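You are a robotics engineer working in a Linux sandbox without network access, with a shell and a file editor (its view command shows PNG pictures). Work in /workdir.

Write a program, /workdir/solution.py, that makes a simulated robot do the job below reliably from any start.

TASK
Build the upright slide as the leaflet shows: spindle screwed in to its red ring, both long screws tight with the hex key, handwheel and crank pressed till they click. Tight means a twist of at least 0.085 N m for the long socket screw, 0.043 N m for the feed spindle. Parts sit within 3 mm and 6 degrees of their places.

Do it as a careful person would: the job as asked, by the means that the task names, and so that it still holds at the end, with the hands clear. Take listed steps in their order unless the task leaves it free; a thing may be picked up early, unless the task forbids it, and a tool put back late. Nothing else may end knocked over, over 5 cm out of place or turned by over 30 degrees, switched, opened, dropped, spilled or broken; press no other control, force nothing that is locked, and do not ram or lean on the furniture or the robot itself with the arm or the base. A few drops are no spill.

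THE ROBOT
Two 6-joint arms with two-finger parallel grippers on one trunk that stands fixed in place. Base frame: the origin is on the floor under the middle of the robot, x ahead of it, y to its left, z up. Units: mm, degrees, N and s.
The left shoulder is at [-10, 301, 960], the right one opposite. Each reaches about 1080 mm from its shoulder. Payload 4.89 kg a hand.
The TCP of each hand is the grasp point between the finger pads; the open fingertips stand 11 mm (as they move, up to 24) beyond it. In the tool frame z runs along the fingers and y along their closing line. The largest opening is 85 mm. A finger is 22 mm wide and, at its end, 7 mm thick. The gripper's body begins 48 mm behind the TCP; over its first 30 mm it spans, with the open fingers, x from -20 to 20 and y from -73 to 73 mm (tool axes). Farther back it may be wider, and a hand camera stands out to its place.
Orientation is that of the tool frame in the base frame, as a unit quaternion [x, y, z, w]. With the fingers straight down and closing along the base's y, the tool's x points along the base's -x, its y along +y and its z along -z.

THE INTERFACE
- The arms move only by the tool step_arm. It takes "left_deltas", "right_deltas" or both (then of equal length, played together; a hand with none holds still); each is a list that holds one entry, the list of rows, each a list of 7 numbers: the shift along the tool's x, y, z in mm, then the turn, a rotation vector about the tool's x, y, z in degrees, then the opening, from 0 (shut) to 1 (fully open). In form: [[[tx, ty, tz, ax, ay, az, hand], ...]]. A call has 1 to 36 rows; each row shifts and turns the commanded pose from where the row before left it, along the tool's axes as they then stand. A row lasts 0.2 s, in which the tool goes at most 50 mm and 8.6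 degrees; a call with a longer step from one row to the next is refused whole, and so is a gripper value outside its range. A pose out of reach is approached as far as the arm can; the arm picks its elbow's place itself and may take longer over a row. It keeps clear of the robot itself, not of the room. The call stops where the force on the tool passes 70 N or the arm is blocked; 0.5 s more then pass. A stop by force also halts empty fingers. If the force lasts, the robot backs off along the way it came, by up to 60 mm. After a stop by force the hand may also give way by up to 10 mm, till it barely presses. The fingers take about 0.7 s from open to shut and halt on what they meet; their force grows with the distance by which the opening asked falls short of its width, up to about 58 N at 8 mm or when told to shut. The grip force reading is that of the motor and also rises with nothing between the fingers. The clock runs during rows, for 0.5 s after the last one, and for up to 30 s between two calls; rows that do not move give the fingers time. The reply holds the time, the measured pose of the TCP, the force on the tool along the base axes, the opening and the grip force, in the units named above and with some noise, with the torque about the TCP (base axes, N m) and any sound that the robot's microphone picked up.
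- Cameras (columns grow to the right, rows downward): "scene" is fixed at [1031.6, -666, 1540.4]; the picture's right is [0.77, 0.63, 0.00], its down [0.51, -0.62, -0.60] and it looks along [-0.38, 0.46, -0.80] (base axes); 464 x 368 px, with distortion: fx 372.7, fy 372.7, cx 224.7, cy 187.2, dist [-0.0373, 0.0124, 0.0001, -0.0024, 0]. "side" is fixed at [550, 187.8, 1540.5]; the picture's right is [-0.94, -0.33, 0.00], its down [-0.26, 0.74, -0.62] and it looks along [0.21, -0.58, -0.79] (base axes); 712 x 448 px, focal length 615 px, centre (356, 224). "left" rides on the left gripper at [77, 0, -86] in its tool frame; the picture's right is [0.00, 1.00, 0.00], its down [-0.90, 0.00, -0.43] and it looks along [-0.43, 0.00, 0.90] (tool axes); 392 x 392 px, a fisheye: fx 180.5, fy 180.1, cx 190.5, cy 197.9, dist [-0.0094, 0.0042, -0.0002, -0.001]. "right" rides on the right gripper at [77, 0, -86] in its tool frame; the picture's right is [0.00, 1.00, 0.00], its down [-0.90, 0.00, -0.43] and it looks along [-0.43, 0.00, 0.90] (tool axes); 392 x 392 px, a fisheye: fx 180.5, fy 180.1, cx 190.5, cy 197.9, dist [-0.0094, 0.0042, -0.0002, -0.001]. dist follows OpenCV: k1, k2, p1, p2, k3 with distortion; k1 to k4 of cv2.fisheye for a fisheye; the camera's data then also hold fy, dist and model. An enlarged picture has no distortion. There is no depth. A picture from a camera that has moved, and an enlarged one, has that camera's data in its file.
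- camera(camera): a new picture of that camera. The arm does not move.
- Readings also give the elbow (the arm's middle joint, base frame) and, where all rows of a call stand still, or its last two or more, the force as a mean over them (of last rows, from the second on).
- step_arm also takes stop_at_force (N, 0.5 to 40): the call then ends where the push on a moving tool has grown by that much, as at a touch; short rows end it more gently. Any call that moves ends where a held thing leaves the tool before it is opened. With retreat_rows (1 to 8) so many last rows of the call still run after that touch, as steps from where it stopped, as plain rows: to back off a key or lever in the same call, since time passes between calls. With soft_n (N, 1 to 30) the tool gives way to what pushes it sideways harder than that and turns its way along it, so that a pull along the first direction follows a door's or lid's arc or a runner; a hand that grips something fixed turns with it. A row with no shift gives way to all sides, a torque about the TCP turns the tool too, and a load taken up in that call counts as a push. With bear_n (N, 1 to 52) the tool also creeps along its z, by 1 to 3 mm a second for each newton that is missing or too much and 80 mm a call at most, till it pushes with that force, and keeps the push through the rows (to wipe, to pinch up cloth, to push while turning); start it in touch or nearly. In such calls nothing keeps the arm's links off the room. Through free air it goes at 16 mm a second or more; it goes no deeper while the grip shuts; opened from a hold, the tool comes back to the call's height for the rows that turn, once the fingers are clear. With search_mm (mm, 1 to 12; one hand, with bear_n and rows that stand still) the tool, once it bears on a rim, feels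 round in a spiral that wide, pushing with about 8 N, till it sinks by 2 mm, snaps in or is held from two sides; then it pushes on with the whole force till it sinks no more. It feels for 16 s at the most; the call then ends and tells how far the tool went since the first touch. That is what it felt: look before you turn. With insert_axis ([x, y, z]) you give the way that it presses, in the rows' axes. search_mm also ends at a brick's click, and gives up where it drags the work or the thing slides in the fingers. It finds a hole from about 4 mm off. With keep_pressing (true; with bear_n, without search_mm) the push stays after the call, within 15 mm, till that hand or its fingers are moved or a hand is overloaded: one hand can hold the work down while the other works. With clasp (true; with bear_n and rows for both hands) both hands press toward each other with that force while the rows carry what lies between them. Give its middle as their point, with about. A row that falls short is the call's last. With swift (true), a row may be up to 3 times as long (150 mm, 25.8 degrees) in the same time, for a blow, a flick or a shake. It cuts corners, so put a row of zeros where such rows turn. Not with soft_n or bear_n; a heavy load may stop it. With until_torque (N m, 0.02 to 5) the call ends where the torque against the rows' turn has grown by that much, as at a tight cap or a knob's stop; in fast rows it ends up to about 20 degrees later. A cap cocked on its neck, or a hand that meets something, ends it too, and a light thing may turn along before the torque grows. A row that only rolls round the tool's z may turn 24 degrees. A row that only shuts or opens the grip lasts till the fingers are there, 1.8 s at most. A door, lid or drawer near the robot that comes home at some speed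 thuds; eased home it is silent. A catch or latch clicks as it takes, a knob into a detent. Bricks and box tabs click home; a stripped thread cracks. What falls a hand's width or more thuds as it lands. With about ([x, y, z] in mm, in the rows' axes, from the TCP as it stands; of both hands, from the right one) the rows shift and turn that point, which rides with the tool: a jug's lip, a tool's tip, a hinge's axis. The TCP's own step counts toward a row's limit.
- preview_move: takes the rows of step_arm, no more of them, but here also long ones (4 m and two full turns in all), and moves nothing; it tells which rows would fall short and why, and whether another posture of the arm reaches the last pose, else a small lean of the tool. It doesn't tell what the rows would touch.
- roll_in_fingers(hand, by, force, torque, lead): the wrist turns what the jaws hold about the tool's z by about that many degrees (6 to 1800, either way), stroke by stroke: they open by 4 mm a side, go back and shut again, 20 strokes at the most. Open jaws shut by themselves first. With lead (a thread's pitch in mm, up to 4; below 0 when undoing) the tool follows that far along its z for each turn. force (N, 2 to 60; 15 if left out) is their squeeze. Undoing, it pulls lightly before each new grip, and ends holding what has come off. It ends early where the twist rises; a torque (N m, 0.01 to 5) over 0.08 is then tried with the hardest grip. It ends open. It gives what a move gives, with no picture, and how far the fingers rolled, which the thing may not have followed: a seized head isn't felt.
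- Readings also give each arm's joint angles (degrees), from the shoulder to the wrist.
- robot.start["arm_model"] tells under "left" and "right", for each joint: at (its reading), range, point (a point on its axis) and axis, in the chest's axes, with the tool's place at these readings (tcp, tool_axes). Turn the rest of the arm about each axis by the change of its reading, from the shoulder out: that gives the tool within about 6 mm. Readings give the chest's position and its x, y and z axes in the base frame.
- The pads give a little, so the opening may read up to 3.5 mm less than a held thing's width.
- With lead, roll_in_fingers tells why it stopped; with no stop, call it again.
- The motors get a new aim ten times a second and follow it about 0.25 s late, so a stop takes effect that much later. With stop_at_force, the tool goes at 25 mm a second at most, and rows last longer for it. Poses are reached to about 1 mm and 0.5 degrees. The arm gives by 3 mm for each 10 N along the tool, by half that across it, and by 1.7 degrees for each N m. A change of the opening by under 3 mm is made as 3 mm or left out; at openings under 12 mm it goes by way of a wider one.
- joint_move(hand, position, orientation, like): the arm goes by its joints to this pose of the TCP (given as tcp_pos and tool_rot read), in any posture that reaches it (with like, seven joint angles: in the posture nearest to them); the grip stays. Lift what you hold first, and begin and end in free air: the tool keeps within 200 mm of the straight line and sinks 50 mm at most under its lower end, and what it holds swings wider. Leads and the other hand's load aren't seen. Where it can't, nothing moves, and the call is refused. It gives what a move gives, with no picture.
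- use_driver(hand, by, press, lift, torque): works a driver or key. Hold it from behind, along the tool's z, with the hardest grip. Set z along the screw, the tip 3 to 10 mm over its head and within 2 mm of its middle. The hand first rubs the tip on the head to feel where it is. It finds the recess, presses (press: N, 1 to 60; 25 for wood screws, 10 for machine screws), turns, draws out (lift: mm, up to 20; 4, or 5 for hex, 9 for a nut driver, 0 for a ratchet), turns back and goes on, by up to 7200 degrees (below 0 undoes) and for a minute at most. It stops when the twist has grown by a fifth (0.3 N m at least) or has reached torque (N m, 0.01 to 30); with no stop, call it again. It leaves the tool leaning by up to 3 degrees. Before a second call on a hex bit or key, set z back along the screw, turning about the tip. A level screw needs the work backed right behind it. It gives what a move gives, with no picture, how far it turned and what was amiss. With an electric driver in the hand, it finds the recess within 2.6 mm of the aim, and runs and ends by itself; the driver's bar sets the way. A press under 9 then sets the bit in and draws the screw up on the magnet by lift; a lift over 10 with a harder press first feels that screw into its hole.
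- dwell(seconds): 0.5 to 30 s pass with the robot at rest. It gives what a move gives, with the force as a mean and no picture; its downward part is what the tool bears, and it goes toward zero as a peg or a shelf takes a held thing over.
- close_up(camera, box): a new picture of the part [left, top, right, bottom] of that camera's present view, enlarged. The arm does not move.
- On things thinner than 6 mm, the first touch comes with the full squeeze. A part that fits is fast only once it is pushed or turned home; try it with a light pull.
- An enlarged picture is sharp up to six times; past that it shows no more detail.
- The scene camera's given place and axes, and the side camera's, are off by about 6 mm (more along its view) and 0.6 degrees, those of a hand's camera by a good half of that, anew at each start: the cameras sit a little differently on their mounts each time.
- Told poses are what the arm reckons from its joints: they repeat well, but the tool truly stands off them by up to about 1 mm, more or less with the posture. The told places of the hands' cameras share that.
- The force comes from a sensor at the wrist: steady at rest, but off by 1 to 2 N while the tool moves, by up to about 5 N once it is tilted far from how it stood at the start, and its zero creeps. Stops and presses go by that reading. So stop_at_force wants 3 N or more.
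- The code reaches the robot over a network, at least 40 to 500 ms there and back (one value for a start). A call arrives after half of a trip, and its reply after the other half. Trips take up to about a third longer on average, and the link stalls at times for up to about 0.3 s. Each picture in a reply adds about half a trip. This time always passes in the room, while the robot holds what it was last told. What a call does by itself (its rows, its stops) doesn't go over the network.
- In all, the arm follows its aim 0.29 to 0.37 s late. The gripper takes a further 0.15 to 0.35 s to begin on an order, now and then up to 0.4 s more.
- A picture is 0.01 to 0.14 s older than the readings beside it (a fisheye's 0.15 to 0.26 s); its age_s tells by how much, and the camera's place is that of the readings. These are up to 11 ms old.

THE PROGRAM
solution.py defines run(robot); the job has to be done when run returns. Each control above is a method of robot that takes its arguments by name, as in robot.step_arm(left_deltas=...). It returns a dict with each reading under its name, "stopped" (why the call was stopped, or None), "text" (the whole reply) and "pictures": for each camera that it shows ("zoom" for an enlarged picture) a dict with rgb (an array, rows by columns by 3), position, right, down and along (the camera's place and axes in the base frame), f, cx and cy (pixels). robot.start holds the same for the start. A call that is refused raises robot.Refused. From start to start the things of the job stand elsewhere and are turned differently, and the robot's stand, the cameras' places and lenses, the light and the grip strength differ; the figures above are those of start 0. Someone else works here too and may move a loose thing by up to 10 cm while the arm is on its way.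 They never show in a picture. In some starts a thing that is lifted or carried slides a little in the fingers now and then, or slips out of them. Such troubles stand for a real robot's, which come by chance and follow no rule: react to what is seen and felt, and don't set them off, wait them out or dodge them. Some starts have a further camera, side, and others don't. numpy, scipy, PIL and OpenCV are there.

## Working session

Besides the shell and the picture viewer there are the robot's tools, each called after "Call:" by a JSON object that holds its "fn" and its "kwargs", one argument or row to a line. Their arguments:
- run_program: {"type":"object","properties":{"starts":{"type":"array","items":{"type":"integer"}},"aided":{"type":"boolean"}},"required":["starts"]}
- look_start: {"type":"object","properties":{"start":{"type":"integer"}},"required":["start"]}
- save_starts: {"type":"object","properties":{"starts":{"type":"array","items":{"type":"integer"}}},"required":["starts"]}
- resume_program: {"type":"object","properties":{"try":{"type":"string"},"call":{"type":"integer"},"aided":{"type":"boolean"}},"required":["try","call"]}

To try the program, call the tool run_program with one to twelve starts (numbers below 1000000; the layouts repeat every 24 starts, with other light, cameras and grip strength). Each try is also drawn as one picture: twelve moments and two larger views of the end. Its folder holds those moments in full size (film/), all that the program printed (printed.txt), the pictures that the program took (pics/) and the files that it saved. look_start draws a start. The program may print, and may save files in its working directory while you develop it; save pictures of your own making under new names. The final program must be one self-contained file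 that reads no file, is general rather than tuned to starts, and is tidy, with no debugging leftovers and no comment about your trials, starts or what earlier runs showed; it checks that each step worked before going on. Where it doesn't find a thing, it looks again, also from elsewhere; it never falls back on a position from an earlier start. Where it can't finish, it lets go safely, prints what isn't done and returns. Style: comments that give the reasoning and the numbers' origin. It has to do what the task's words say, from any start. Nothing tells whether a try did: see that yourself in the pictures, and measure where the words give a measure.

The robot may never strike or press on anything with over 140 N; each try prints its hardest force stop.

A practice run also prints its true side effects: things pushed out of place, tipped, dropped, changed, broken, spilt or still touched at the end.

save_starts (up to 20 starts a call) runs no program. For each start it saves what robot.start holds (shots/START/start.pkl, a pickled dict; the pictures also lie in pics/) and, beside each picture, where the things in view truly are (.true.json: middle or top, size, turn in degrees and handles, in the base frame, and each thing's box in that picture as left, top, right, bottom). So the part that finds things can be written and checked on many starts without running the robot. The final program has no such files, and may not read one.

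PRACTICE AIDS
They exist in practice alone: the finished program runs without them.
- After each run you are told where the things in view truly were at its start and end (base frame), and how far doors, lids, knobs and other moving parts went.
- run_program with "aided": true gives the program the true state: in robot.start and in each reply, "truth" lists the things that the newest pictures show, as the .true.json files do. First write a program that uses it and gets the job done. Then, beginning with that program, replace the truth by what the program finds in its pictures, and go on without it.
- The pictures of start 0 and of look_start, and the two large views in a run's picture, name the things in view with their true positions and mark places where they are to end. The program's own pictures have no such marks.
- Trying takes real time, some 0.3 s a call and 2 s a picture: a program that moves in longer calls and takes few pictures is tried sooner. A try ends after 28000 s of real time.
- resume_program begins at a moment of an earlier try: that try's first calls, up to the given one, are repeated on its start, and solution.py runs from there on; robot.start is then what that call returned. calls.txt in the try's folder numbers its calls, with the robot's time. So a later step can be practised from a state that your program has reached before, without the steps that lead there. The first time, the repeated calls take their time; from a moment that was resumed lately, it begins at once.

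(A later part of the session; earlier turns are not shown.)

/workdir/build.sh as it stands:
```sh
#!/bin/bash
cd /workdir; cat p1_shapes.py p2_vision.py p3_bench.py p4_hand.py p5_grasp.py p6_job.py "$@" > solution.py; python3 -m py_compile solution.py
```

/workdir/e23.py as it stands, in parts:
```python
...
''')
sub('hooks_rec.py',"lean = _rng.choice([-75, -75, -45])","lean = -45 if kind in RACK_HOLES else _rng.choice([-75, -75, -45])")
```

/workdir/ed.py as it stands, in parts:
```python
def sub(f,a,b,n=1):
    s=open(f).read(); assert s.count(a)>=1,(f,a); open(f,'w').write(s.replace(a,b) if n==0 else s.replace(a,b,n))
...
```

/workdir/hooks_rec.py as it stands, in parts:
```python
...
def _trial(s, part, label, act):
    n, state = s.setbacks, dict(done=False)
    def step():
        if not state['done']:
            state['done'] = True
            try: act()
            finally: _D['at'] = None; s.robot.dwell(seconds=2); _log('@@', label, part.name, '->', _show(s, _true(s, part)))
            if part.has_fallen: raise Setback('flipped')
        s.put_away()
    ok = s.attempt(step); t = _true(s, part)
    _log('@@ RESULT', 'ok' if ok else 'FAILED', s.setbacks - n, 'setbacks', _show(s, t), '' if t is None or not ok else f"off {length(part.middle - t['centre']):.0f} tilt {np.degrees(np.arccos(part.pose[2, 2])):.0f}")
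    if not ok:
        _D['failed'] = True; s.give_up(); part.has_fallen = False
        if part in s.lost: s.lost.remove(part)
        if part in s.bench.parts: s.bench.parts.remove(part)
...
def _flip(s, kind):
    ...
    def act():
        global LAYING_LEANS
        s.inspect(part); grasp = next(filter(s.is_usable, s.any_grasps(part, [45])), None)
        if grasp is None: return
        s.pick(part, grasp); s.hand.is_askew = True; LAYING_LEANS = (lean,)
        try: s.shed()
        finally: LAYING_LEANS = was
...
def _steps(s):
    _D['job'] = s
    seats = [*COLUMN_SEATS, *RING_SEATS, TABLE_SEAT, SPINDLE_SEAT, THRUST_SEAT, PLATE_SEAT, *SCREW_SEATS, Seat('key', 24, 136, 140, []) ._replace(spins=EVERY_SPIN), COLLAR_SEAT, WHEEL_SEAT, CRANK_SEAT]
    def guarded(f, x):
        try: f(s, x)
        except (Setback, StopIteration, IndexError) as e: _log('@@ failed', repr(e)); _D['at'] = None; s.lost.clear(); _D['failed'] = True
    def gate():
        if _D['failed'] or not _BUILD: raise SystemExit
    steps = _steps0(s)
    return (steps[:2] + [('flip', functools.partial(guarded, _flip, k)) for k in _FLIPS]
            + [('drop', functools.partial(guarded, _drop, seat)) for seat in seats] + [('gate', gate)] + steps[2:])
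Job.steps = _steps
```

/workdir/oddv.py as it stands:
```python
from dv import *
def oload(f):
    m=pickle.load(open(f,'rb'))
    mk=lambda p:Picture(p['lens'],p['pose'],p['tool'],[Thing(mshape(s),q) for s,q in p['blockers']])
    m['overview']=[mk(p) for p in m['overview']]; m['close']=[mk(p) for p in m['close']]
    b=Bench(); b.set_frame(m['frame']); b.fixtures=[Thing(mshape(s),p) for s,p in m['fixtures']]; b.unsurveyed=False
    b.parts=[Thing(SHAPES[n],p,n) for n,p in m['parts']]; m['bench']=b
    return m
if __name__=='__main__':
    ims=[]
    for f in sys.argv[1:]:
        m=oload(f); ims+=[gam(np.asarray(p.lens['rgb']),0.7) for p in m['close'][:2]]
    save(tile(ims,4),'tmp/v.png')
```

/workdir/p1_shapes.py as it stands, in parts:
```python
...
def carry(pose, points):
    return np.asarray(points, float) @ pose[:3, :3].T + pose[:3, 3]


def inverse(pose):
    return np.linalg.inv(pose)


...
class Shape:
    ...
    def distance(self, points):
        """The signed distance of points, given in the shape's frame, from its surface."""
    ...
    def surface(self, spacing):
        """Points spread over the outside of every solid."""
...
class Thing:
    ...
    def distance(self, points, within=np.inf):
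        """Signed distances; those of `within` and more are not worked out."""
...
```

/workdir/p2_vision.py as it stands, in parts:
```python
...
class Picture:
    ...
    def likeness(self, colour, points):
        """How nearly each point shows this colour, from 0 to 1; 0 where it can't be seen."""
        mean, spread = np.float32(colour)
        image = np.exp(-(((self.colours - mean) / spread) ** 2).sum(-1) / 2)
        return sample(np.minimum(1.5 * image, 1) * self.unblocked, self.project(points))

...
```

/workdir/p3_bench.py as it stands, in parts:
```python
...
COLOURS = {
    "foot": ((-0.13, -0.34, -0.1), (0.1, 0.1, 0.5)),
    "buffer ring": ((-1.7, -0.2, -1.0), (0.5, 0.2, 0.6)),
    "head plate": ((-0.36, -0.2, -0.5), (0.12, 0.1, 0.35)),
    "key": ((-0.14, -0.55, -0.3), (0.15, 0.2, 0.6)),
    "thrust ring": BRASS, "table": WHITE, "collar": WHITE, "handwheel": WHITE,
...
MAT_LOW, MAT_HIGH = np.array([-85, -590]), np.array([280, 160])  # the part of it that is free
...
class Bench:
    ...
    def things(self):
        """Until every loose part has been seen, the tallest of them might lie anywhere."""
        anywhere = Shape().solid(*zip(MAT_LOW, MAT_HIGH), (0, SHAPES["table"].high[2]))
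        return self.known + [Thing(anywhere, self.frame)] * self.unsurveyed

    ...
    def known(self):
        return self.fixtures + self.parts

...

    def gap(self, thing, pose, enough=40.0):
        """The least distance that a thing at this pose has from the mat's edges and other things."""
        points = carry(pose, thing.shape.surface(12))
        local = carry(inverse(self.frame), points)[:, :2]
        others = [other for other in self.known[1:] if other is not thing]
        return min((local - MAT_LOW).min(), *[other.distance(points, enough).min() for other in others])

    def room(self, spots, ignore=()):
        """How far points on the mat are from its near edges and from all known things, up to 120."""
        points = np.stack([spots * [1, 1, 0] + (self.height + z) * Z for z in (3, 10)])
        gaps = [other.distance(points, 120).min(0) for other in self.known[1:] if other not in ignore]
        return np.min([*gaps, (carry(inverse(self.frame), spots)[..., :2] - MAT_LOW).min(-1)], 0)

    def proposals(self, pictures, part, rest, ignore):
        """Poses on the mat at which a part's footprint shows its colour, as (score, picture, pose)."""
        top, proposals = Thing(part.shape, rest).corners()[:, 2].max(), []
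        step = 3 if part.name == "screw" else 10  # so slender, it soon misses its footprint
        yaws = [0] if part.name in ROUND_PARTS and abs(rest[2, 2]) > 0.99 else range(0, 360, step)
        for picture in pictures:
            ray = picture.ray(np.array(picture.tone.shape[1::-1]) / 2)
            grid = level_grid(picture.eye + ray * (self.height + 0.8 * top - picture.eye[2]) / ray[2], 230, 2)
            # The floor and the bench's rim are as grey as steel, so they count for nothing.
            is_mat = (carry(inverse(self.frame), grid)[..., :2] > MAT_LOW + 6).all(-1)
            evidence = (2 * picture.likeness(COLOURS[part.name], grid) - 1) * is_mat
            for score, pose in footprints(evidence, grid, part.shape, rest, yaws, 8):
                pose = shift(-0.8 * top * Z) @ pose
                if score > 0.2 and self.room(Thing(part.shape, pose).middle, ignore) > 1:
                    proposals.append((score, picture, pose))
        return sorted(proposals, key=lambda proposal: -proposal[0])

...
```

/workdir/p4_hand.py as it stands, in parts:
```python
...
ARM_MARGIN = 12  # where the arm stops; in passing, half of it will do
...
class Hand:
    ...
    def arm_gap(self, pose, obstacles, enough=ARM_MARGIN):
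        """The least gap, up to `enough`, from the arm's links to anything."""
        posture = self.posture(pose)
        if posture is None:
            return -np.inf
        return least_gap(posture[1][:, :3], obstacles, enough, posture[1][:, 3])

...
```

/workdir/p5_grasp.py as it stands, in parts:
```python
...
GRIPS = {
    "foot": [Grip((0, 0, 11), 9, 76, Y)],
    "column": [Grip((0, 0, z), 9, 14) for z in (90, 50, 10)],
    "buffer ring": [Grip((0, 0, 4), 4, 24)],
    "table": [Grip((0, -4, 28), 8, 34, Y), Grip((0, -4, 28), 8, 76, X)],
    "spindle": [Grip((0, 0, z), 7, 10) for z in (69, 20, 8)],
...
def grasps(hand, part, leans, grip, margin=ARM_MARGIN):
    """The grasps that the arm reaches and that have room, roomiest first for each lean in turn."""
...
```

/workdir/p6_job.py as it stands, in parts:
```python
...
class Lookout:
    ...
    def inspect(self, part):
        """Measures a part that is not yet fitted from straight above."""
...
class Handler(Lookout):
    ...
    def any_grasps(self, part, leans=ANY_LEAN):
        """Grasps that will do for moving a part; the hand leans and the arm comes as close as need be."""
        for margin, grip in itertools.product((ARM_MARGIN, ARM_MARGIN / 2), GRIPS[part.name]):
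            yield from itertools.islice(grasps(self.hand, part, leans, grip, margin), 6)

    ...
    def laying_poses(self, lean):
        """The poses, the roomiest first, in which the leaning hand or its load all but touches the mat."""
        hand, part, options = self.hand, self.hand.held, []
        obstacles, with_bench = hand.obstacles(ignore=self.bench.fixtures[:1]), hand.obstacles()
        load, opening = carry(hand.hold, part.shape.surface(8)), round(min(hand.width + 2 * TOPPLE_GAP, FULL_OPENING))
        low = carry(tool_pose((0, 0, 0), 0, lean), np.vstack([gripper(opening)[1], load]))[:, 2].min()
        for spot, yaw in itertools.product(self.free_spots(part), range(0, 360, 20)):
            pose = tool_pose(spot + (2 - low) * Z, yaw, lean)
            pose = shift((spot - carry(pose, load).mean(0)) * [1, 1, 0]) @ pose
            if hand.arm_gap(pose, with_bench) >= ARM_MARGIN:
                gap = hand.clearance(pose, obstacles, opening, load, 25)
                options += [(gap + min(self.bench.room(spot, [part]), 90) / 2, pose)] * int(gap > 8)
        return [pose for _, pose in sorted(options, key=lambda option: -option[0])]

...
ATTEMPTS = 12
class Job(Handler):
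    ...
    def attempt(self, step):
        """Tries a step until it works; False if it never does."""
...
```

```bash
cd /workdir; for s in 5 6; do grep -h "@@" runs/048_start$s/log.txt | cut -c1-200 | awk '/seen/{n++; if(n>4) next} /FLIP/{n=0} {print}'; echo; done; python3 oddv.py $(ls runs/048_start5/odd*.pkl | head -1) $(ls runs/048_start6/odd*.pkl | head -1) runs/048_start5/odd0{4,5}?.pkl;  grep -m1 -B12 "FLIP" runs/048_start6/log.txt | cut -c1-200
```

```text
[ 159.2| 73] @@ FLIP -45 key -> [ 204. -402.   19.] tilt 71 low -30
[ 162.2| 76] @@   seen 5 1 [] truly [ 204. -402.   19.] tilt 71 low -30
[ 197.1|102] @@   seen 6 12 [(207.0, -403.0, 8.0, 90), (257.0, -355.0, 8.0, 90)] truly [ 204. -402.   19.] tilt 71 low -30
[ 204.1|105] @@   seen 7 1 [] truly [ 204. -402.   19.] tilt 71 low -30
[ 207.1|108] @@   seen 8 1 [] truly [ 204. -402.   19.] tilt 71 low -30
[ 812.7|390] @@ RESULT FAILED 12 setbacks [ 204. -402.   19.] tilt 71 low -30 
[ 947.5|436] @@ FLIP -45 screw -> [ 210. -341.   47.] tilt 137 low -2
[ 950.6|439] @@   seen 33 1 [] truly [ 210. -341.   47.] tilt 137 low -2
[ 985.0|465] @@   seen 34 12 [(216.0, -336.0, 5.0, 90), (195.0, -449.0, 5.0, 90), (49.0, -15.0, 9.0, 90), (216.0, -393.0, 5.0, 90)] truly [ 210. -341.   47.] tilt 137 low -2
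[ 994.4|468] @@   seen 35 1 [] truly [ 210. -341.   47.] tilt 137 low -2
[ 997.5|471] @@   seen 36 1 [] truly [ 210. -341.   47.] tilt 137 low -2
[1243.6|644] @@ RESULT ok 7 setbacks [ 210. -341.   47.] tilt 137 low -2 off 66 tilt 90
[1299.7|664] @@ FLIP -45 spindle -> [ -43. -213.    8.] tilt 93 low -3
[1302.8|667] @@   seen 57 1 [(-43.0, -213.0, 9.0, 90)] truly [ -43. -213.    8.] tilt 93 low -3
[1302.8|668] @@ RESULT ok 1 setbacks [ -43. -213.    8.] tilt 93 low -3 off 1 tilt 90
[1366.0|689] @@ FLIP -45 column -> [-43. 138.   6.] tilt 90 low -2
[1369.0|692] @@   seen 59 1 [(-43.0, 138.0, 7.0, 90)] truly [-43. 138.   6.] tilt 90 low -2
[1369.0|693] @@ RESULT ok 1 setbacks [-43. 138.   6.] tilt 90 low -2 off 1 tilt 90
[1369.0|693] @@ failed StopIteration()

[ 150.9| 74] @@ FLIP -45 key -> [ 152. -301.   20.] tilt 71 low -30
[ 153.6| 77] @@   seen 5 1 [] truly [ 152. -301.   20.] tilt 71 low -30
[ 184.3|103] @@   seen 6 12 [(114.0, -141.0, 24.0, 108)] truly [ 152. -301.   20.] tilt 71 low -30
[ 191.2|106] @@   seen 7 1 [] truly [ 152. -301.   20.] tilt 71 low -30
[ 238.8|134] @@   seen 8 24 [(170.0, -156.0, 28.0, 87)] truly [ 152. -301.   20.] tilt 71 low -30
[ 745.0|361] @@ RESULT FAILED 12 setbacks [ 152. -301.   20.] tilt 71 low -30 
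[ 869.0|407] @@ FLIP -45 screw -> [ 167. -303.    4.] tilt 89 low -4
[ 871.8|410] @@   seen 22 1 [(168.0, -304.0, 5.0, 90)] truly [ 167. -303.    4.] tilt 89 low -4
[ 871.8|411] @@ RESULT ok 1 setbacks [ 167. -303.    4.] tilt 89 low -4 off 2 tilt 90
[ 922.5|433] @@ FLIP -45 spindle -> [ -38. -184.    9.] tilt 94 low -5
[ 925.3|436] @@   seen 24 1 [(-37.0, -184.0, 9.0, 90)] truly [ -38. -184.    9.] tilt 94 low -5
[ 925.3|437] @@ RESULT ok 1 setbacks [ -38. -184.    9.] tilt 94 low -5 off 1 tilt 90
[ 977.0|458] @@ FLIP -45 column -> [-40. 137.   7.] tilt 90 low -2
[ 979.7|461] @@   seen 26 1 [(-40.0, 137.0, 7.0, 90)] truly [-40. 137.   7.] tilt 90 low -2
[ 979.7|462] @@ RESULT ok 1 setbacks [-40. 137.   7.] tilt 90 low -2 off 1 tilt 90
[ 979.7|462] @@ failed StopIteration()

[  99.9| 52]   match3 find_again foot q0.98 [-0.5  -0.7   0.11] [ 893.93 -271.03  740.15] truth slide foot [ 0.07  0.03 -0.15] tilt 0
[  99.9| 52] attempt ('=======', 'ready_foot', [], True) cpu 18.7
[ 102.9| 54] look tilt 0 dist 159 f 686 cpu 0.2
[ 102.9| 54]   match4 inspect key q0.99 [-0.25  0.17 -0.18] [826.2  -71.87 744.15] truth blue hex key [-0.03  0.02  0.45] tilt 0
[ 114.1| 59]   settle [  0.75   0.11 -15.91] 0.33 [-0.65 -0.09  0.39] 0.28 [-0.55 -0.09  0.29] 0.28 [0.15 0.01 0.49] 0.33
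[ 116.8| 60]     step_arm {'stop_at_force': 6} [825.7, -81.5, 844.9] F [-0.2, -2.1, 0.4] T [0.13, -0.09, -0.05] w 30.1 
[ 120.4| 62] pick ('key', '[825.85 -81.39 844.19] z[ 0.    0.71 -0.7 ] yaw 90', 30, 'w', 16.0, 'hold', '[64.88 -0.   77.68] z[-0.71  0.   -0.71] yaw -0') cpu 0.1
[ 136.6| 66]     step_arm {'stop_at_force': 5} [898.8, -381.9, 795.0] F [0.2, 0.9, 0.9] T [0.07, 0.09, 0.04] w 16.0 
[ 138.7| 67]     step_arm {'stop_at_force': 5} [898.7, -382.0, 782.6] F [0.5, 0.4, 2.1] T [0.09, 0.11, 0.01] w 16.0 stopped in row 8 (right hand): the force on the tool changed by as muc
[ 146.4| 71]     step_arm {'stop_at_force': 10} [902.6, -361.9, 861.8] F [0.2, 1.4, 1.0] T [0.0, 0.08, 0.03] w 36.8 
[ 148.3| 72] shed None cpu 0.6
[ 150.9| 73]     dwell {'seconds': 2} [902.8, -362.1, 862.9] F [0.3, 1.2, 0.5] T [-0.03, 0.1, 0.02] w 0.0 
[ 150.9| 74] @@ FLIP -45 key -> [ 152. -301.   20.] tilt 71 low -30
```

View /workdir/tmp/v.png

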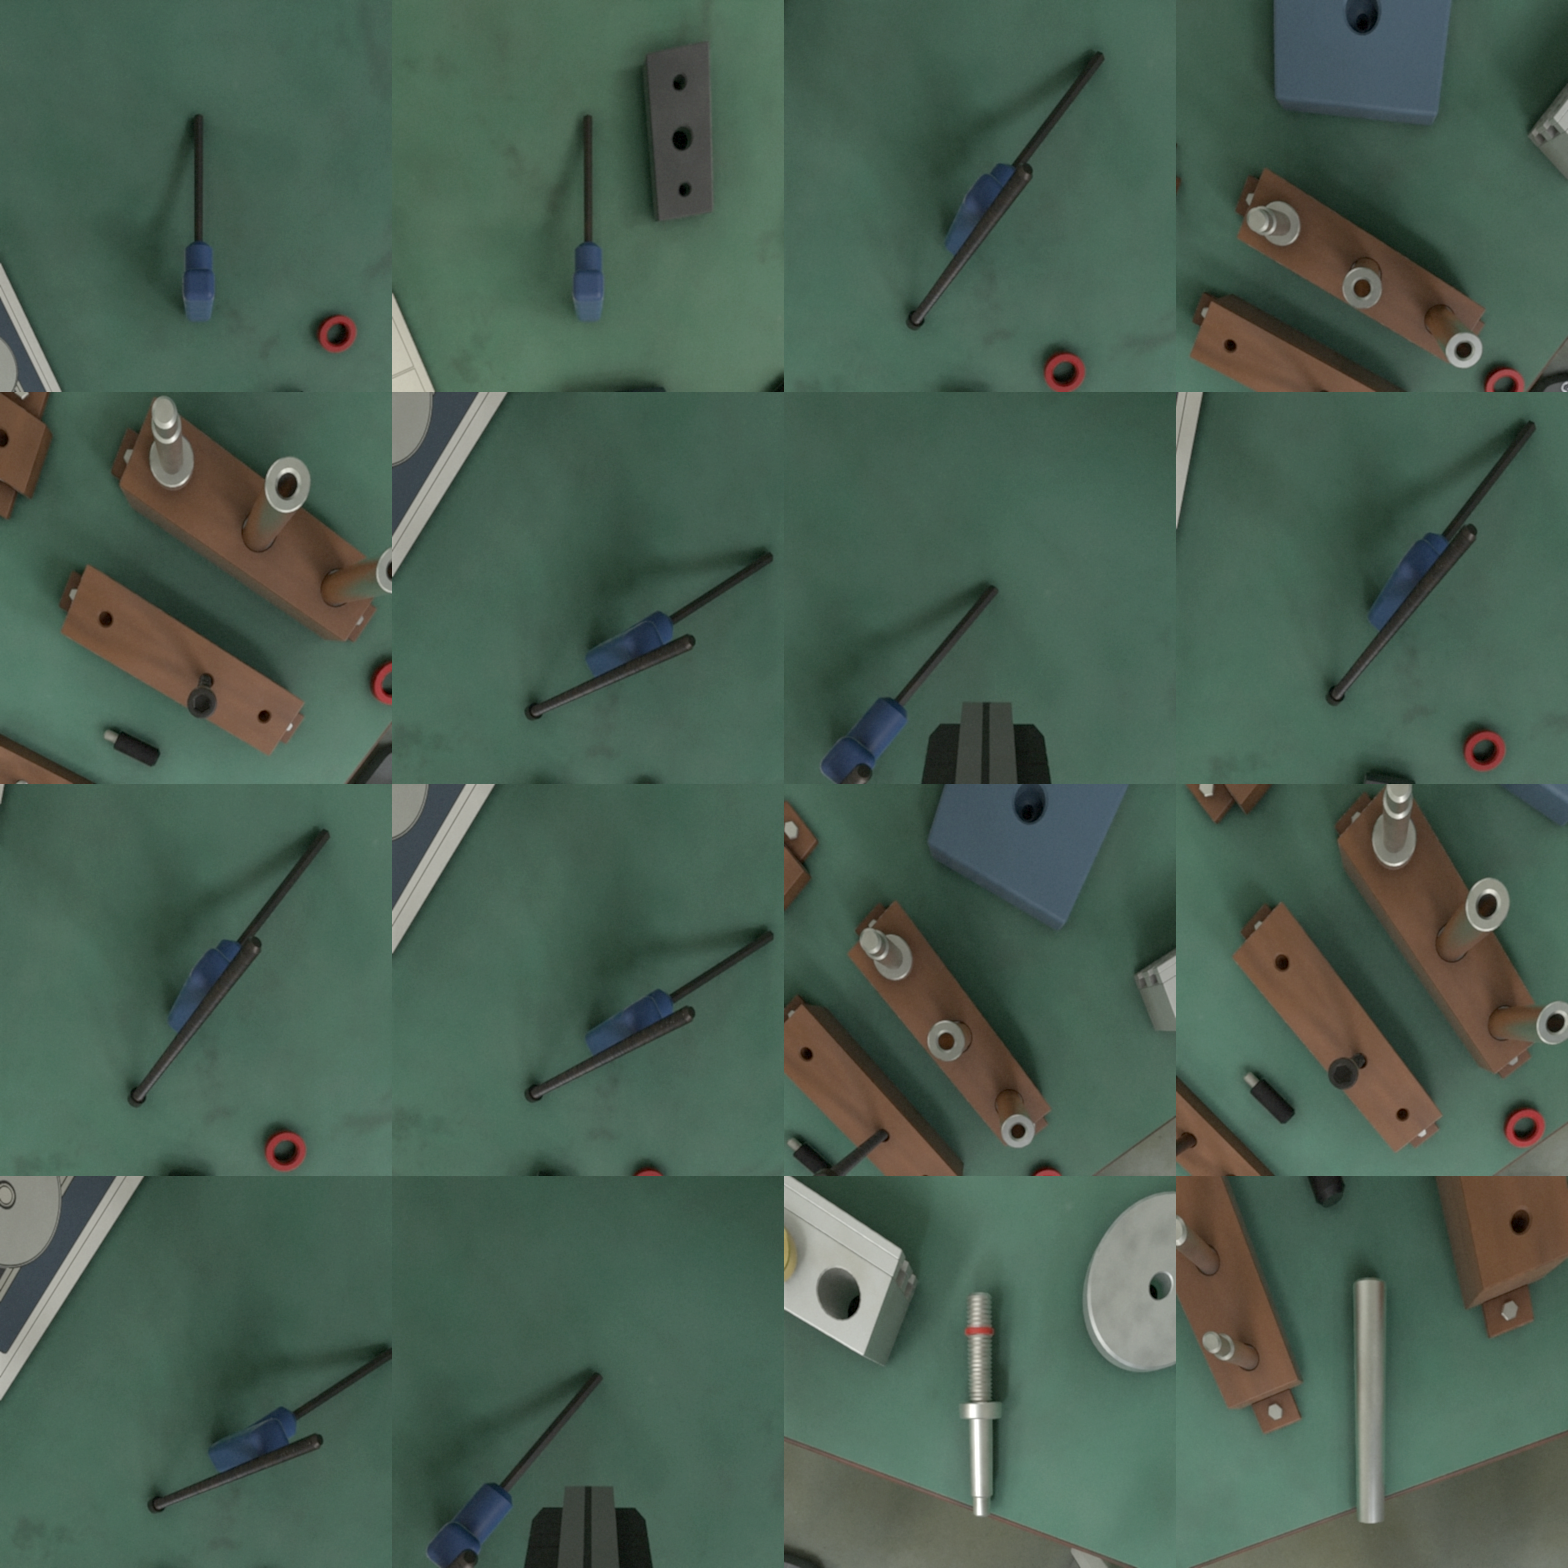

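```bash
cd /workdir && cat > e24.py <<'E'
from ed import *
sub('p3_bench.py','''    def gap(self, thing, pose, enough=40.0):
        """The least distance that a thing at this pose has from the mat's edges and other things."""
        points = carry(pose, thing.shape.surface(12))
        local = carry(inverse(self.frame), points)[:, :2]
        others = [other for other in self.known[1:] if other is not thing]
        return min((local - MAT_LOW).min(), *[other.distance(points, enough).min() for other in others])
''','''    def inset(self, points):
        """How far points are inside the mat's edges toward the robot and the wall."""
        return (carry(inverse(self.frame), points)[..., :2] - MAT_LOW).min(-1)

    def gap(self, thing, pose, enough=40.0):
        """The least distance that a thing at this pose has from the mat's edges and other things."""
        points = carry(pose, thing.shape.surface(12))
        others = [other for other in self.known[1:] if other is not thing]
        return min(self.inset(points).min(), *[other.distance(points, enough).min() for other in others])
''')
sub('p3_bench.py','''np.min([*gaps, (carry(inverse(self.frame), spots)[..., :2] - MAT_LOW).min(-1)], 0)''','''np.min([*gaps, self.inset(spots)], 0)''')
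sub('p3_bench.py','''            is_mat = (carry(inverse(self.frame), grid)[..., :2] > MAT_LOW + 6).all(-1)
            evidence = (2 * picture.likeness(COLOURS[part.name], grid) - 1) * is_mat
''','''            evidence = (2 * picture.likeness(COLOURS[part.name], grid) - 1) * (self.inset(grid) > 6)
''')
sub('p6_job.py','''            if hand.arm_gap(pose, with_bench) >= ARM_MARGIN:''','''            if self.bench.inset(carry(pose, load)).min() > 30 and hand.arm_gap(pose, with_bench) >= ARM_MARGIN:''')
sub('hooks_rec.py',"s.inspect(part); grasp = next(filter(s.is_usable, s.any_grasps(part, [45])), None)","s.inspect(part); grasp = next(filter(s.is_usable, grasps(s.hand, part, [35, 20, 0], GRIPS[kind][0]) if kind == 'key' else s.any_grasps(part, [45])), None)")
sub('hooks_rec.py',"    ok = s.attempt(step); t","    global ATTEMPTS\n    ATTEMPTS = 5; ok = s.attempt(step); ATTEMPTS = 8; t")
sub('hooks_rec.py',"for seat in seats] +","for seat in seats * (_DROPS > 0)] +")
E
python3 e24.py;  cp hooks_rec.py tmp/h.py && echo "_FLIPS = ('key', 'screw', 'spindle', 'column'); _DROPS = 0" >> tmp/h.py && ./build.sh hooks.py tmp/h.py
```

```text
(no output)
```

Call:
{"fn": "run_program", "kwargs": {
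  "starts": [5,6],
  "aided": true
}}

```text
start 5: the program ran to its end; ended at 1198 s after 581 calls; force stops 0; side effects: none; picture: runs/049_start5/film.png
truly, at the start (base frame, mm): slide foot middle [794.0, -253.0, 751.0], turned 115.0 degrees; guide column middle [685.0, -140.0, 794.0], turned -90.0 degrees; red buffer ring middle [810.0, -459.0, 744.0], turned 175.0 degrees; guide column middle [730.0, -140.0, 794.0], turned -90.0 degrees; red buffer ring middle [620.0, -124.0, 744.0], turned 29.0 degrees; slide table middle [668.0, -273.0, 761.0], turned 82.0 degrees; thrust ring middle [954.0, -94.0, 743.0], turned -54.0 degrees; head plate middle [835.0, -380.0, 748.0], turned -70.0 degrees; graduated collar middle [902.0, -313.0, 746.0], turned -165.0 degrees; long socket screw middle [684.0, -72.0, 806.0], turned -90.0 degrees; long socket screw middle [720.0, -72.0, 806.0], turned -90.0 degrees; feed spindle middle [775.0, -140.0, 786.0], turned -90.0 degrees; slide handwheel middle [706.0, -402.0, 748.0], turned -31.0 degrees; crank handle middle [737.0, -13.0, 746.0], turned -87.0 degrees; stepped shaft middle [680.0, 40.0, 774.0], turned -90.0 degrees; gear spacer middle [670.0, 140.0, 744.0], turned -90.0 degrees
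truly, at the end (base frame, mm): slide foot middle [794.0, -253.0, 751.0], turned 115.0 degrees; guide column middle [804.0, -274.0, 802.0], turned -83.0 degrees; red buffer ring middle [783.0, -230.0, 766.0], turned 178.0 degrees; guide column middle [784.0, -231.0, 802.0], turned 131.0 degrees; red buffer ring middle [804.0, -274.0, 766.0], turned 27.0 degrees; slide table middle [790.0, -254.0, 791.0], turned -65.0 degrees; thrust ring middle [954.0, -94.0, 743.0], turned -54.0 degrees; head plate middle [835.0, -380.0, 748.0], turned -70.0 degrees; graduated collar middle [902.0, -313.0, 746.0], turned -165.0 degrees; long socket screw middle [704.0, -455.0, 744.0], turned 89.0 degrees; long socket screw middle [720.0, -72.0, 806.0], turned -90.0 degrees; feed spindle middle [887.0, -234.0, 749.0], turned -156.0 degrees; slide handwheel middle [706.0, -402.0, 748.0], turned -31.0 degrees; crank handle middle [737.0, -13.0, 746.0], turned -87.0 degrees; blue hex key middle [775.0, -73.0, 797.0], turned -90.0 degrees; leaflet middle [1088.0, -356.0, 873.0], turned -83.0 degrees
  setback: flipped
  setback: flipped
  setback: flipped
  setback: flipped
  setback: the fingers did not close on the column
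  setback: the column is not where it was
  setback: the spindle is not where it was
  setback: the spindle is not where it was
  setback: nothing is felt where a part should be
  setback: nothing is felt where a part should be
  setback: nothing is felt where a part should be
  setback: nothing is felt where a part should be
  setback: nothing is felt where a part should be
  setback: nothing is felt where a part should be
  setback: nothing is felt where a part should be
  setback: nothing is felt where a part should be
Not done: screwing the spindle in; fitting the thrust ring; fitting the head plate; putting a screw in; putting a screw in; tightening a screw; tightening a screw; putting the key back; fitting the collar; fitting the handwheel; pressing the handwheel home; fitting the crank; pressing the crank home; clearing the hands

start 6: the program ran to its end; ended at 1322 s after 491 calls; force stops 0; side effects: none; picture: runs/049_start6/film.png
truly, at the start (base frame, mm): slide foot middle [894.0, -271.0, 751.0], turned 86.0 degrees; guide column middle [735.0, -140.0, 794.0], turned -90.0 degrees; red buffer ring middle [796.0, -5.0, 744.0], turned 137.0 degrees; guide column middle [780.0, -140.0, 794.0], turned -90.0 degrees; red buffer ring middle [906.0, 1.0, 744.0], turned 69.0 degrees; slide table middle [741.0, -231.0, 761.0], turned -107.0 degrees; thrust ring middle [974.0, -203.0, 743.0], turned -149.0 degrees; head plate middle [832.0, -470.0, 748.0], turned -91.0 degrees; graduated collar middle [799.0, -558.0, 746.0], turned -52.0 degrees; long socket screw middle [734.0, -72.0, 806.0], turned -90.0 degrees; long socket screw middle [770.0, -72.0, 806.0], turned -90.0 degrees; feed spindle middle [825.0, -140.0, 786.0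], turned -90.0 degrees; slide handwheel middle [729.0, -412.0, 748.0], turned 97.0 degrees; crank handle middle [770.0, -306.0, 746.0], turned -50.0 degrees; stepped shaft middle [730.0, 40.0, 774.0], turned -90.0 degrees; gear spacer middle [720.0, 140.0, 744.0], turned -90.0 degrees
truly, at the end (base frame, mm): slide foot middle [894.0, -271.0, 751.0], turned 86.0 degrees; guide column middle [896.0, -247.0, 802.0], turned -116.0 degrees; red buffer ring middle [893.0, -295.0, 766.0], turned -41.0 degrees; guide column middle [892.0, -295.0, 802.0], turned 34.0 degrees; red buffer ring middle [896.0, -247.0, 766.0], turned 57.0 degrees; slide table middle [891.0, -271.0, 791.0], turned -95.0 degrees; thrust ring middle [895.0, -272.0, 848.0], turned -97.0 degrees; head plate middle [894.0, -271.0, 856.0], turned -95.0 degrees; graduated collar middle [799.0, -558.0, 746.0], turned -52.0 degrees; long socket screw middle [762.0, -361.0, 744.0], turned 70.0 degrees; long socket screw middle [770.0, -72.0, 806.0], turned -90.0 degrees; feed spindle middle [895.0, -271.0, 844.0], turned 92.0 degrees; slide handwheel middle [729.0, -412.0, 748.0], turned 97.0 degrees; crank handle middle [770.0, -306.0, 746.0], turned -50.0 degrees; blue hex key middle [827.0, -74.0, 797.0], turned -90.0 degrees; leaflet middle [1112.0, -328.0, 873.0], turned -87.0 degrees
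truly, parts that move: door turns from 0 (shut) to 100 (open) degrees: 0 at the start, 0 to 0 on the way, 0 at the end
  setback: flipped
  setback: flipped
  setback: flipped
  setback: no room to put the column down
  setback: the table is not where it was
  setback: the thrust ring left the fingers
  setback: the screw is out of reach
  setback: the screw is out of reach
  setback: the screw is out of reach
  setback: the screw is out of reach
  setback: the screw is out of reach
  setback: the screw is out of reach
  setback: the screw is out of reach
  setback: the screw is out of reach
Not done: putting a screw in; putting a screw in; tightening a screw; tightening a screw; putting the key back; fitting the collar; fitting the handwheel; pressing the handwheel home; fitting the crank; pressing the crank home; clearing the hands
```

```bash
cd /workdir; grep -h "@@" runs/049_start5/log.txt runs/049_start6/log.txt | cut -c1-160 | grep -v seen; awk '/gate/{p=1} p' runs/049_start5/log.txt | grep -v " look \|settle\|survey\|measure_hold" | cut -c1-230 | grep -n "" | sed -n '1,200p' | grep -i "column\|spindle\|setback\|roll_in\|touch\|lower_onto" | head -70
```

```text
[ 161.8| 73] @@ FLIP -45 key -> [ 223. -386.    7.] tilt 90 low 0
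[ 164.9| 77] @@ RESULT ok 1 setbacks [ 223. -386.    7.] tilt 90 low 0 off 1 tilt 90
[ 225.8| 97] @@ FLIP -45 screw -> [  20. -315.    3.] tilt 89 low -5
[ 228.4|101] @@ RESULT ok 1 setbacks [  20. -315.    3.] tilt 89 low -5 off 3 tilt 90
[ 295.5|126] @@ FLIP -45 spindle -> [182. -64.   8.] tilt 97 low -6
[ 298.5|130] @@ RESULT ok 1 setbacks [182. -64.   8.] tilt 97 low -6 off 1 tilt 90
[ 349.0|150] @@ FLIP -45 column -> [ 212. -268.    6.] tilt 90 low -2
[ 352.0|154] @@ RESULT ok 1 setbacks [ 212. -268.    6.] tilt 90 low -2 off 1 tilt 90
[ 152.3| 73] @@ FLIP -45 key -> [ 156. -293.    8.] tilt 90 low 0
[ 155.0| 77] @@ RESULT ok 1 setbacks [ 156. -293.    8.] tilt 90 low 0 off 1 tilt 90
[ 213.2| 99] @@ FLIP -45 screw -> [  26. -221.    4.] tilt 89 low -4
[ 215.9|103] @@ RESULT ok 1 setbacks [  26. -221.    4.] tilt 89 low -4 off 1 tilt 90
[ 260.1|122] @@ FLIP -45 spindle -> [  81. -211.    9.] tilt 92 low -5
[ 262.8|126] @@ RESULT ok 1 setbacks [  81. -211.    9.] tilt 92 low -5 off 1 tilt 90
[ 283.7|136] @@ FLIP -45 column -> [ 1. -0. 97.] tilt 0 low 47
[ 335.2|151] @@ RESULT ok 1 setbacks [ 88. -89.   7.] tilt 90 low -2 off 1 tilt 90
14:[ 400.2|174] lower_onto ('miss', array([0.99, 0.02, 2.59])) cpu 0.6
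16:[ 419.5|182]   match19 find_again column q0.99 [ 0.33 -1.   -0.25] [ 903.09 -359.08  747.76] truth guide column [ 1.29  0.38 -0.76] tilt 90
19:[ 437.8|190] pick RAISED the fingers did not close on the column
20:[ 437.8|190] ##   setback: the fingers did not close on the column
21:[ 441.2|193]   match21 find_again column q0.25 [ 4.16  9.82 -1.33] [ 899.75 -459.53  747.76] 
23:[ 441.2|193]   match23 find_again column q0.30 [  2.56  24.2  -10.3 ] [ 912.74 -468.33  747.76] 
25:[ 441.2|193] ##   setback: the column is not where it was
26:[ 490.4|221]   match25 inspect column q0.85 [0.21 0.07] [ 729.87 -139.92  744.83] truth guide column [ 0.07  0.1  -0.83] tilt 0
28:[ 503.3|227] pick ('column', '[ 730.   -140.3   848.96] z[-0.  0. -1.] yaw 140', 28, 'w', 13.9, 'hold', '[ -0.14  -0.   103.77] z[ 0.  0. -1.] yaw 50') cpu 0.0
31:[ 511.9|233]   match28 hold column q0.91 [-0.04 -0.02 -0.01 -0.45 -0.1 ] [ 859.79 -231.66  807.83] truth guide column [ 0.25  0.4  -0.83] tilt 0
32:[ 516.2|236]   match29 seat column q0.85 [-0.07] [ 783.14 -230.68  781.09] truth guide column [-0.27 -0.25 -1.09] tilt 0
34:[ 521.7|238] lower_onto ('miss', array([ 0.66, -0.03,  0.26])) cpu 0.7
35:[ 526.6|241] attempt ('=======', 'fit', [('column', -24.0)], True) cpu 10.2
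36:[ 532.3|245]   match30 find_again column q0.99 [ 0.01 -0.25 -0.58] [ 886.56 -542.12  747.76] truth guide column [ 0.61 -0.26 -0.76] tilt 90
39:[ 553.2|255] pick ('column', '[ 888.4  -530.51  767.22] z[-0.04 -0.26 -0.97] yaw -99', 28, 'w', 13.9, 'hold', '[90.77 -0.   -4.51] z[-0.97 -0.    0.26] yaw 180') cpu 0.1
40:[ 564.1|259]   match32 hold column q0.90 [ 0.03  0.01 -0.03 -0.76  0.13  0.01] [ 907.64 -537.02  763.59] truth guide column [ 0.08  0.41 -0.38] tilt 90
42:[ 574.2|264] relocate ('column', array([ 869.11, -505.27,  747.76])) cpu 1.2
43:[ 577.3|267]   match33 find_again column q0.99 [-0.04 -0.11  0.57] [ 907.83 -536.21  747.76] truth guide column [-0.   -0.3  -0.76] tilt 90
46:[ 598.8|276] pick ('column', '[ 836.09 -478.    767.53] z[ 0.27 -0.22 -0.94] yaw -39', 28, 'w', 13.9, 'hold', '[-80.04   0.    50.7 ] z[ 0.94 -0.01 -0.34] yaw 180') cpu 0.1
49:[ 607.8|283]   match37 hold column q0.88 [-0.08 -0.02  0.4  -0.7  -0.14  1.35] [ 882.18 -410.81  790.57] truth guide column [-0.28  1.12 -0.1 ] tilt 110
50:[ 614.6|287]   match38 seat column q0.85 [0.02] [ 803.56 -273.75  780.69] truth guide column [-0.7   0.78  0.31] tilt 179
52:[ 624.4|293]   match39 seat column q0.85 [-0.] [ 803.38 -273.79  760.98] truth guide column [-0.57  0.01  1.03] tilt 179
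54:[ 631.4|296] lower_onto ('miss', array([ 0.92, -0.05, -1.39])) cpu 1.0
55:[ 636.3|299] attempt ('=======', 'fit', [('column', 24.0)], True) cpu 4.0
65:[ 685.8|324] lower_onto ('miss', array([ 0.  , -0.26,  1.51])) cpu 0.7
76:[ 745.0|355] lower_onto ('miss', array([-0.39,  0.87,  1.45])) cpu 0.8
90:[ 808.7|386] lower_onto ('miss', array([-0.03, -0.39, -0.12])) cpu 0.6
92:[ 819.5|393]   match54 find_again spindle q0.75 [0.27 0.33 0.  ] [ 873.13 -245.35  749.78] truth feed spindle [ 0.39 -0.65 -0.78] tilt 97
94:[ 819.5|393]   match56 find_again spindle q0.75 [0.27 0.33 0.01] [ 873.13 -245.35  749.78] truth feed spindle [ 0.39 -0.65 -0.78] tilt 97
96:[ 819.5|393] ##   setback: the spindle is not where it was
97:[ 863.7|422]   match58 find_again spindle q0.79 [ 0.22 -0.33  0.67] [ 872.93 -244.85  749.78] truth feed spindle [ 0.69 -1.13 -0.78] tilt 97
99:[ 863.7|422]   match60 find_again spindle q0.78 [ 0.21 -0.33  0.66] [ 872.92 -244.86  749.78] truth feed spindle [ 0.69 -1.12 -0.78] tilt 97
101:[ 863.7|422] ##   setback: the spindle is not where it was
102:[ 926.4|453]   match62 find_again spindle q0.76 [-1.06  0.49 -0.42] [ 872.88 -245.58  749.78] truth feed spindle [ 0.59 -0.43 -0.78] tilt 97
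104:[ 926.4|453]   match64 find_again spindle q0.76 [-1.1   0.49 -0.4 ] [ 872.85 -245.57  749.78] truth feed spindle [ 0.6  -0.44 -0.78] tilt 97
107:[ 945.5|460] pick ('spindle', '[ 862.02 -175.    768.3 ] z[ 0.05 -0.34 -0.94] yaw -81', 24, 'w', 9.6, 'hold', '[-60.7    0.    42.58] z[ 0.94 -0.01 -0.35] yaw 179') cpu 0.1
110:[ 953.5|466]   match68 hold spindle q0.79 [-0.17 -0.06  0.5  -2.22  0.16  6.2 ] [ 863.62 -371.03  815.29] truth feed spindle [0.1  0.4  4.37] tilt 76
111:[ 962.2|470]   match69 seat spindle q0.77 [0.08] [ 793.14 -251.97  830.68] truth feed spindle [ 1.57 -3.95  1.83] tilt 4
113:[ 972.1|475] lower_onto ('miss', array([-0.32, -0.11, -0.61])) cpu 1.1
114:[ 972.1|475] attempt ('=======', 'bring', [('spindle', 0)], True) cpu 16.4
118:[ 998.8|488]     roll_in_fingers {'by': 1800, 'force': 20, 'torque': 0.1, 'lead': 1.5} [794.3, -253.3, 895.4] F [-1.0, 0.1, 0.1] T [-0.01, -0.15, 0.01] w 0.0 the jaws are shut, and hold nothing fingers rolled: 0.0 strokes: 0
120:[1008.2|493] touch RAISED nothing is felt where a part should be
121:[1008.2|493] ##   setback: nothing is felt where a part should be
124:[1028.5|502]     roll_in_fingers {'by': 1800, 'force': 20, 'torque': 0.1, 'lead': 1.5} [793.5, -251.7, 887.0] F [-1.4, 0.2, 0.5] T [-0.03, -0.2, 0.02] w 0.0 the jaws are shut, and hold nothing fingers rolled: 0.0 strokes: 0
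126:[1037.9|507] touch RAISED nothing is felt where a part should be
127:[1037.9|507] ##   setback: nothing is felt where a part should be
130:[1057.5|516]     roll_in_fingers {'by': 1800, 'force': 20, 'torque': 0.1, 'lead': 1.5} [793.1, -252.1, 886.8] F [-1.0, 0.0, 0.3] T [0.0, -0.16, 0.01] w 0.0 the jaws are shut, and hold nothing fingers rolled: 0.0 strokes: 0
132:[1067.0|521] touch RAISED nothing is felt where a part should be
133:[1067.0|521] ##   setback: nothing is felt where a part should be
136:[1084.8|529]     roll_in_fingers {'by': 1800, 'force': 20, 'torque': 0.1, 'lead': 1.5} [793.2, -252.3, 886.4] F [-1.2, 0.4, 1.1] T [-0.05, -0.18, 0.02] w 0.0 the jaws are shut, and hold nothing fingers rolled: 0.0 strokes: 0
138:[1094.3|534] touch RAISED nothing is felt where a part should be
139:[1094.3|534] ##   setback: nothing is felt where a part should be
142:[1108.2|540]     roll_in_fingers {'by': 1800, 'force': 20, 'torque': 0.1, 'lead': 1.5} [793.5, -251.9, 886.9] F [-0.8, 0.2, 0.8] T [-0.03, -0.12, 0.02] w 0.0 the jaws are shut, and hold nothing fingers rolled: 0.0 strokes: 0
144:[1117.6|545] touch RAISED nothing is felt where a part should be
145:[1117.6|545] ##   setback: nothing is felt where a part should be
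148:[1133.8|552]     roll_in_fingers {'by': 1800, 'force': 20, 'torque': 0.1, 'lead': 1.5} [793.1, -252.2, 886.9] F [-1.0, -0.3, 0.6] T [0.03, -0.16, 0.02] w 0.0 the jaws are shut, and hold nothing fingers rolled: 0.0 strokes: 0
150:[1143.3|557] touch RAISED nothing is felt where a part should be
151:[1143.3|557] ##   setback: nothing is felt where a part should be
154:[1157.4|563]     roll_in_fingers {'by': 1800, 'force': 20, 'torque': 0.1, 'lead': 1.5} [793.5, -251.9, 886.3] F [-0.9, -0.4, 0.7] T [0.06, -0.13, 0.01] w 0.0 the jaws are shut, and hold nothing fingers rolled: 0.0 strokes: 0
156:[1166.8|568] touch RAISED nothing is felt where a part should be
157:[1166.8|568] ##   setback: nothing is felt where a part should be
160:[1183.3|575]     roll_in_fingers {'by': 1800, 'force': 20, 'torque': 0.1, 'lead': 1.5} [794.1, -252.0, 886.1] F [-1.4, 0.2, 0.6] T [-0.03, -0.2, 0.02] w 0.0 the jaws are shut, and hold nothing fingers rolled: 0.0 strokes: 0
162:[1192.7|580] touch RAISED nothing is felt where a part should be
163:[1192.7|580] ##   setback: nothing is felt where a part should be
164:[1192.7|580] attempt ('=======', 'screw_in_spindle', [], False) cpu 4.4
166:[1197.6|581] ## Not done: screwing the spindle in; fitting the thrust ring; fitting the head plate; putting a screw in; putting a screw in; tightening a screw; tightening a screw; putting the key back; fitting the collar; fitting 
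```

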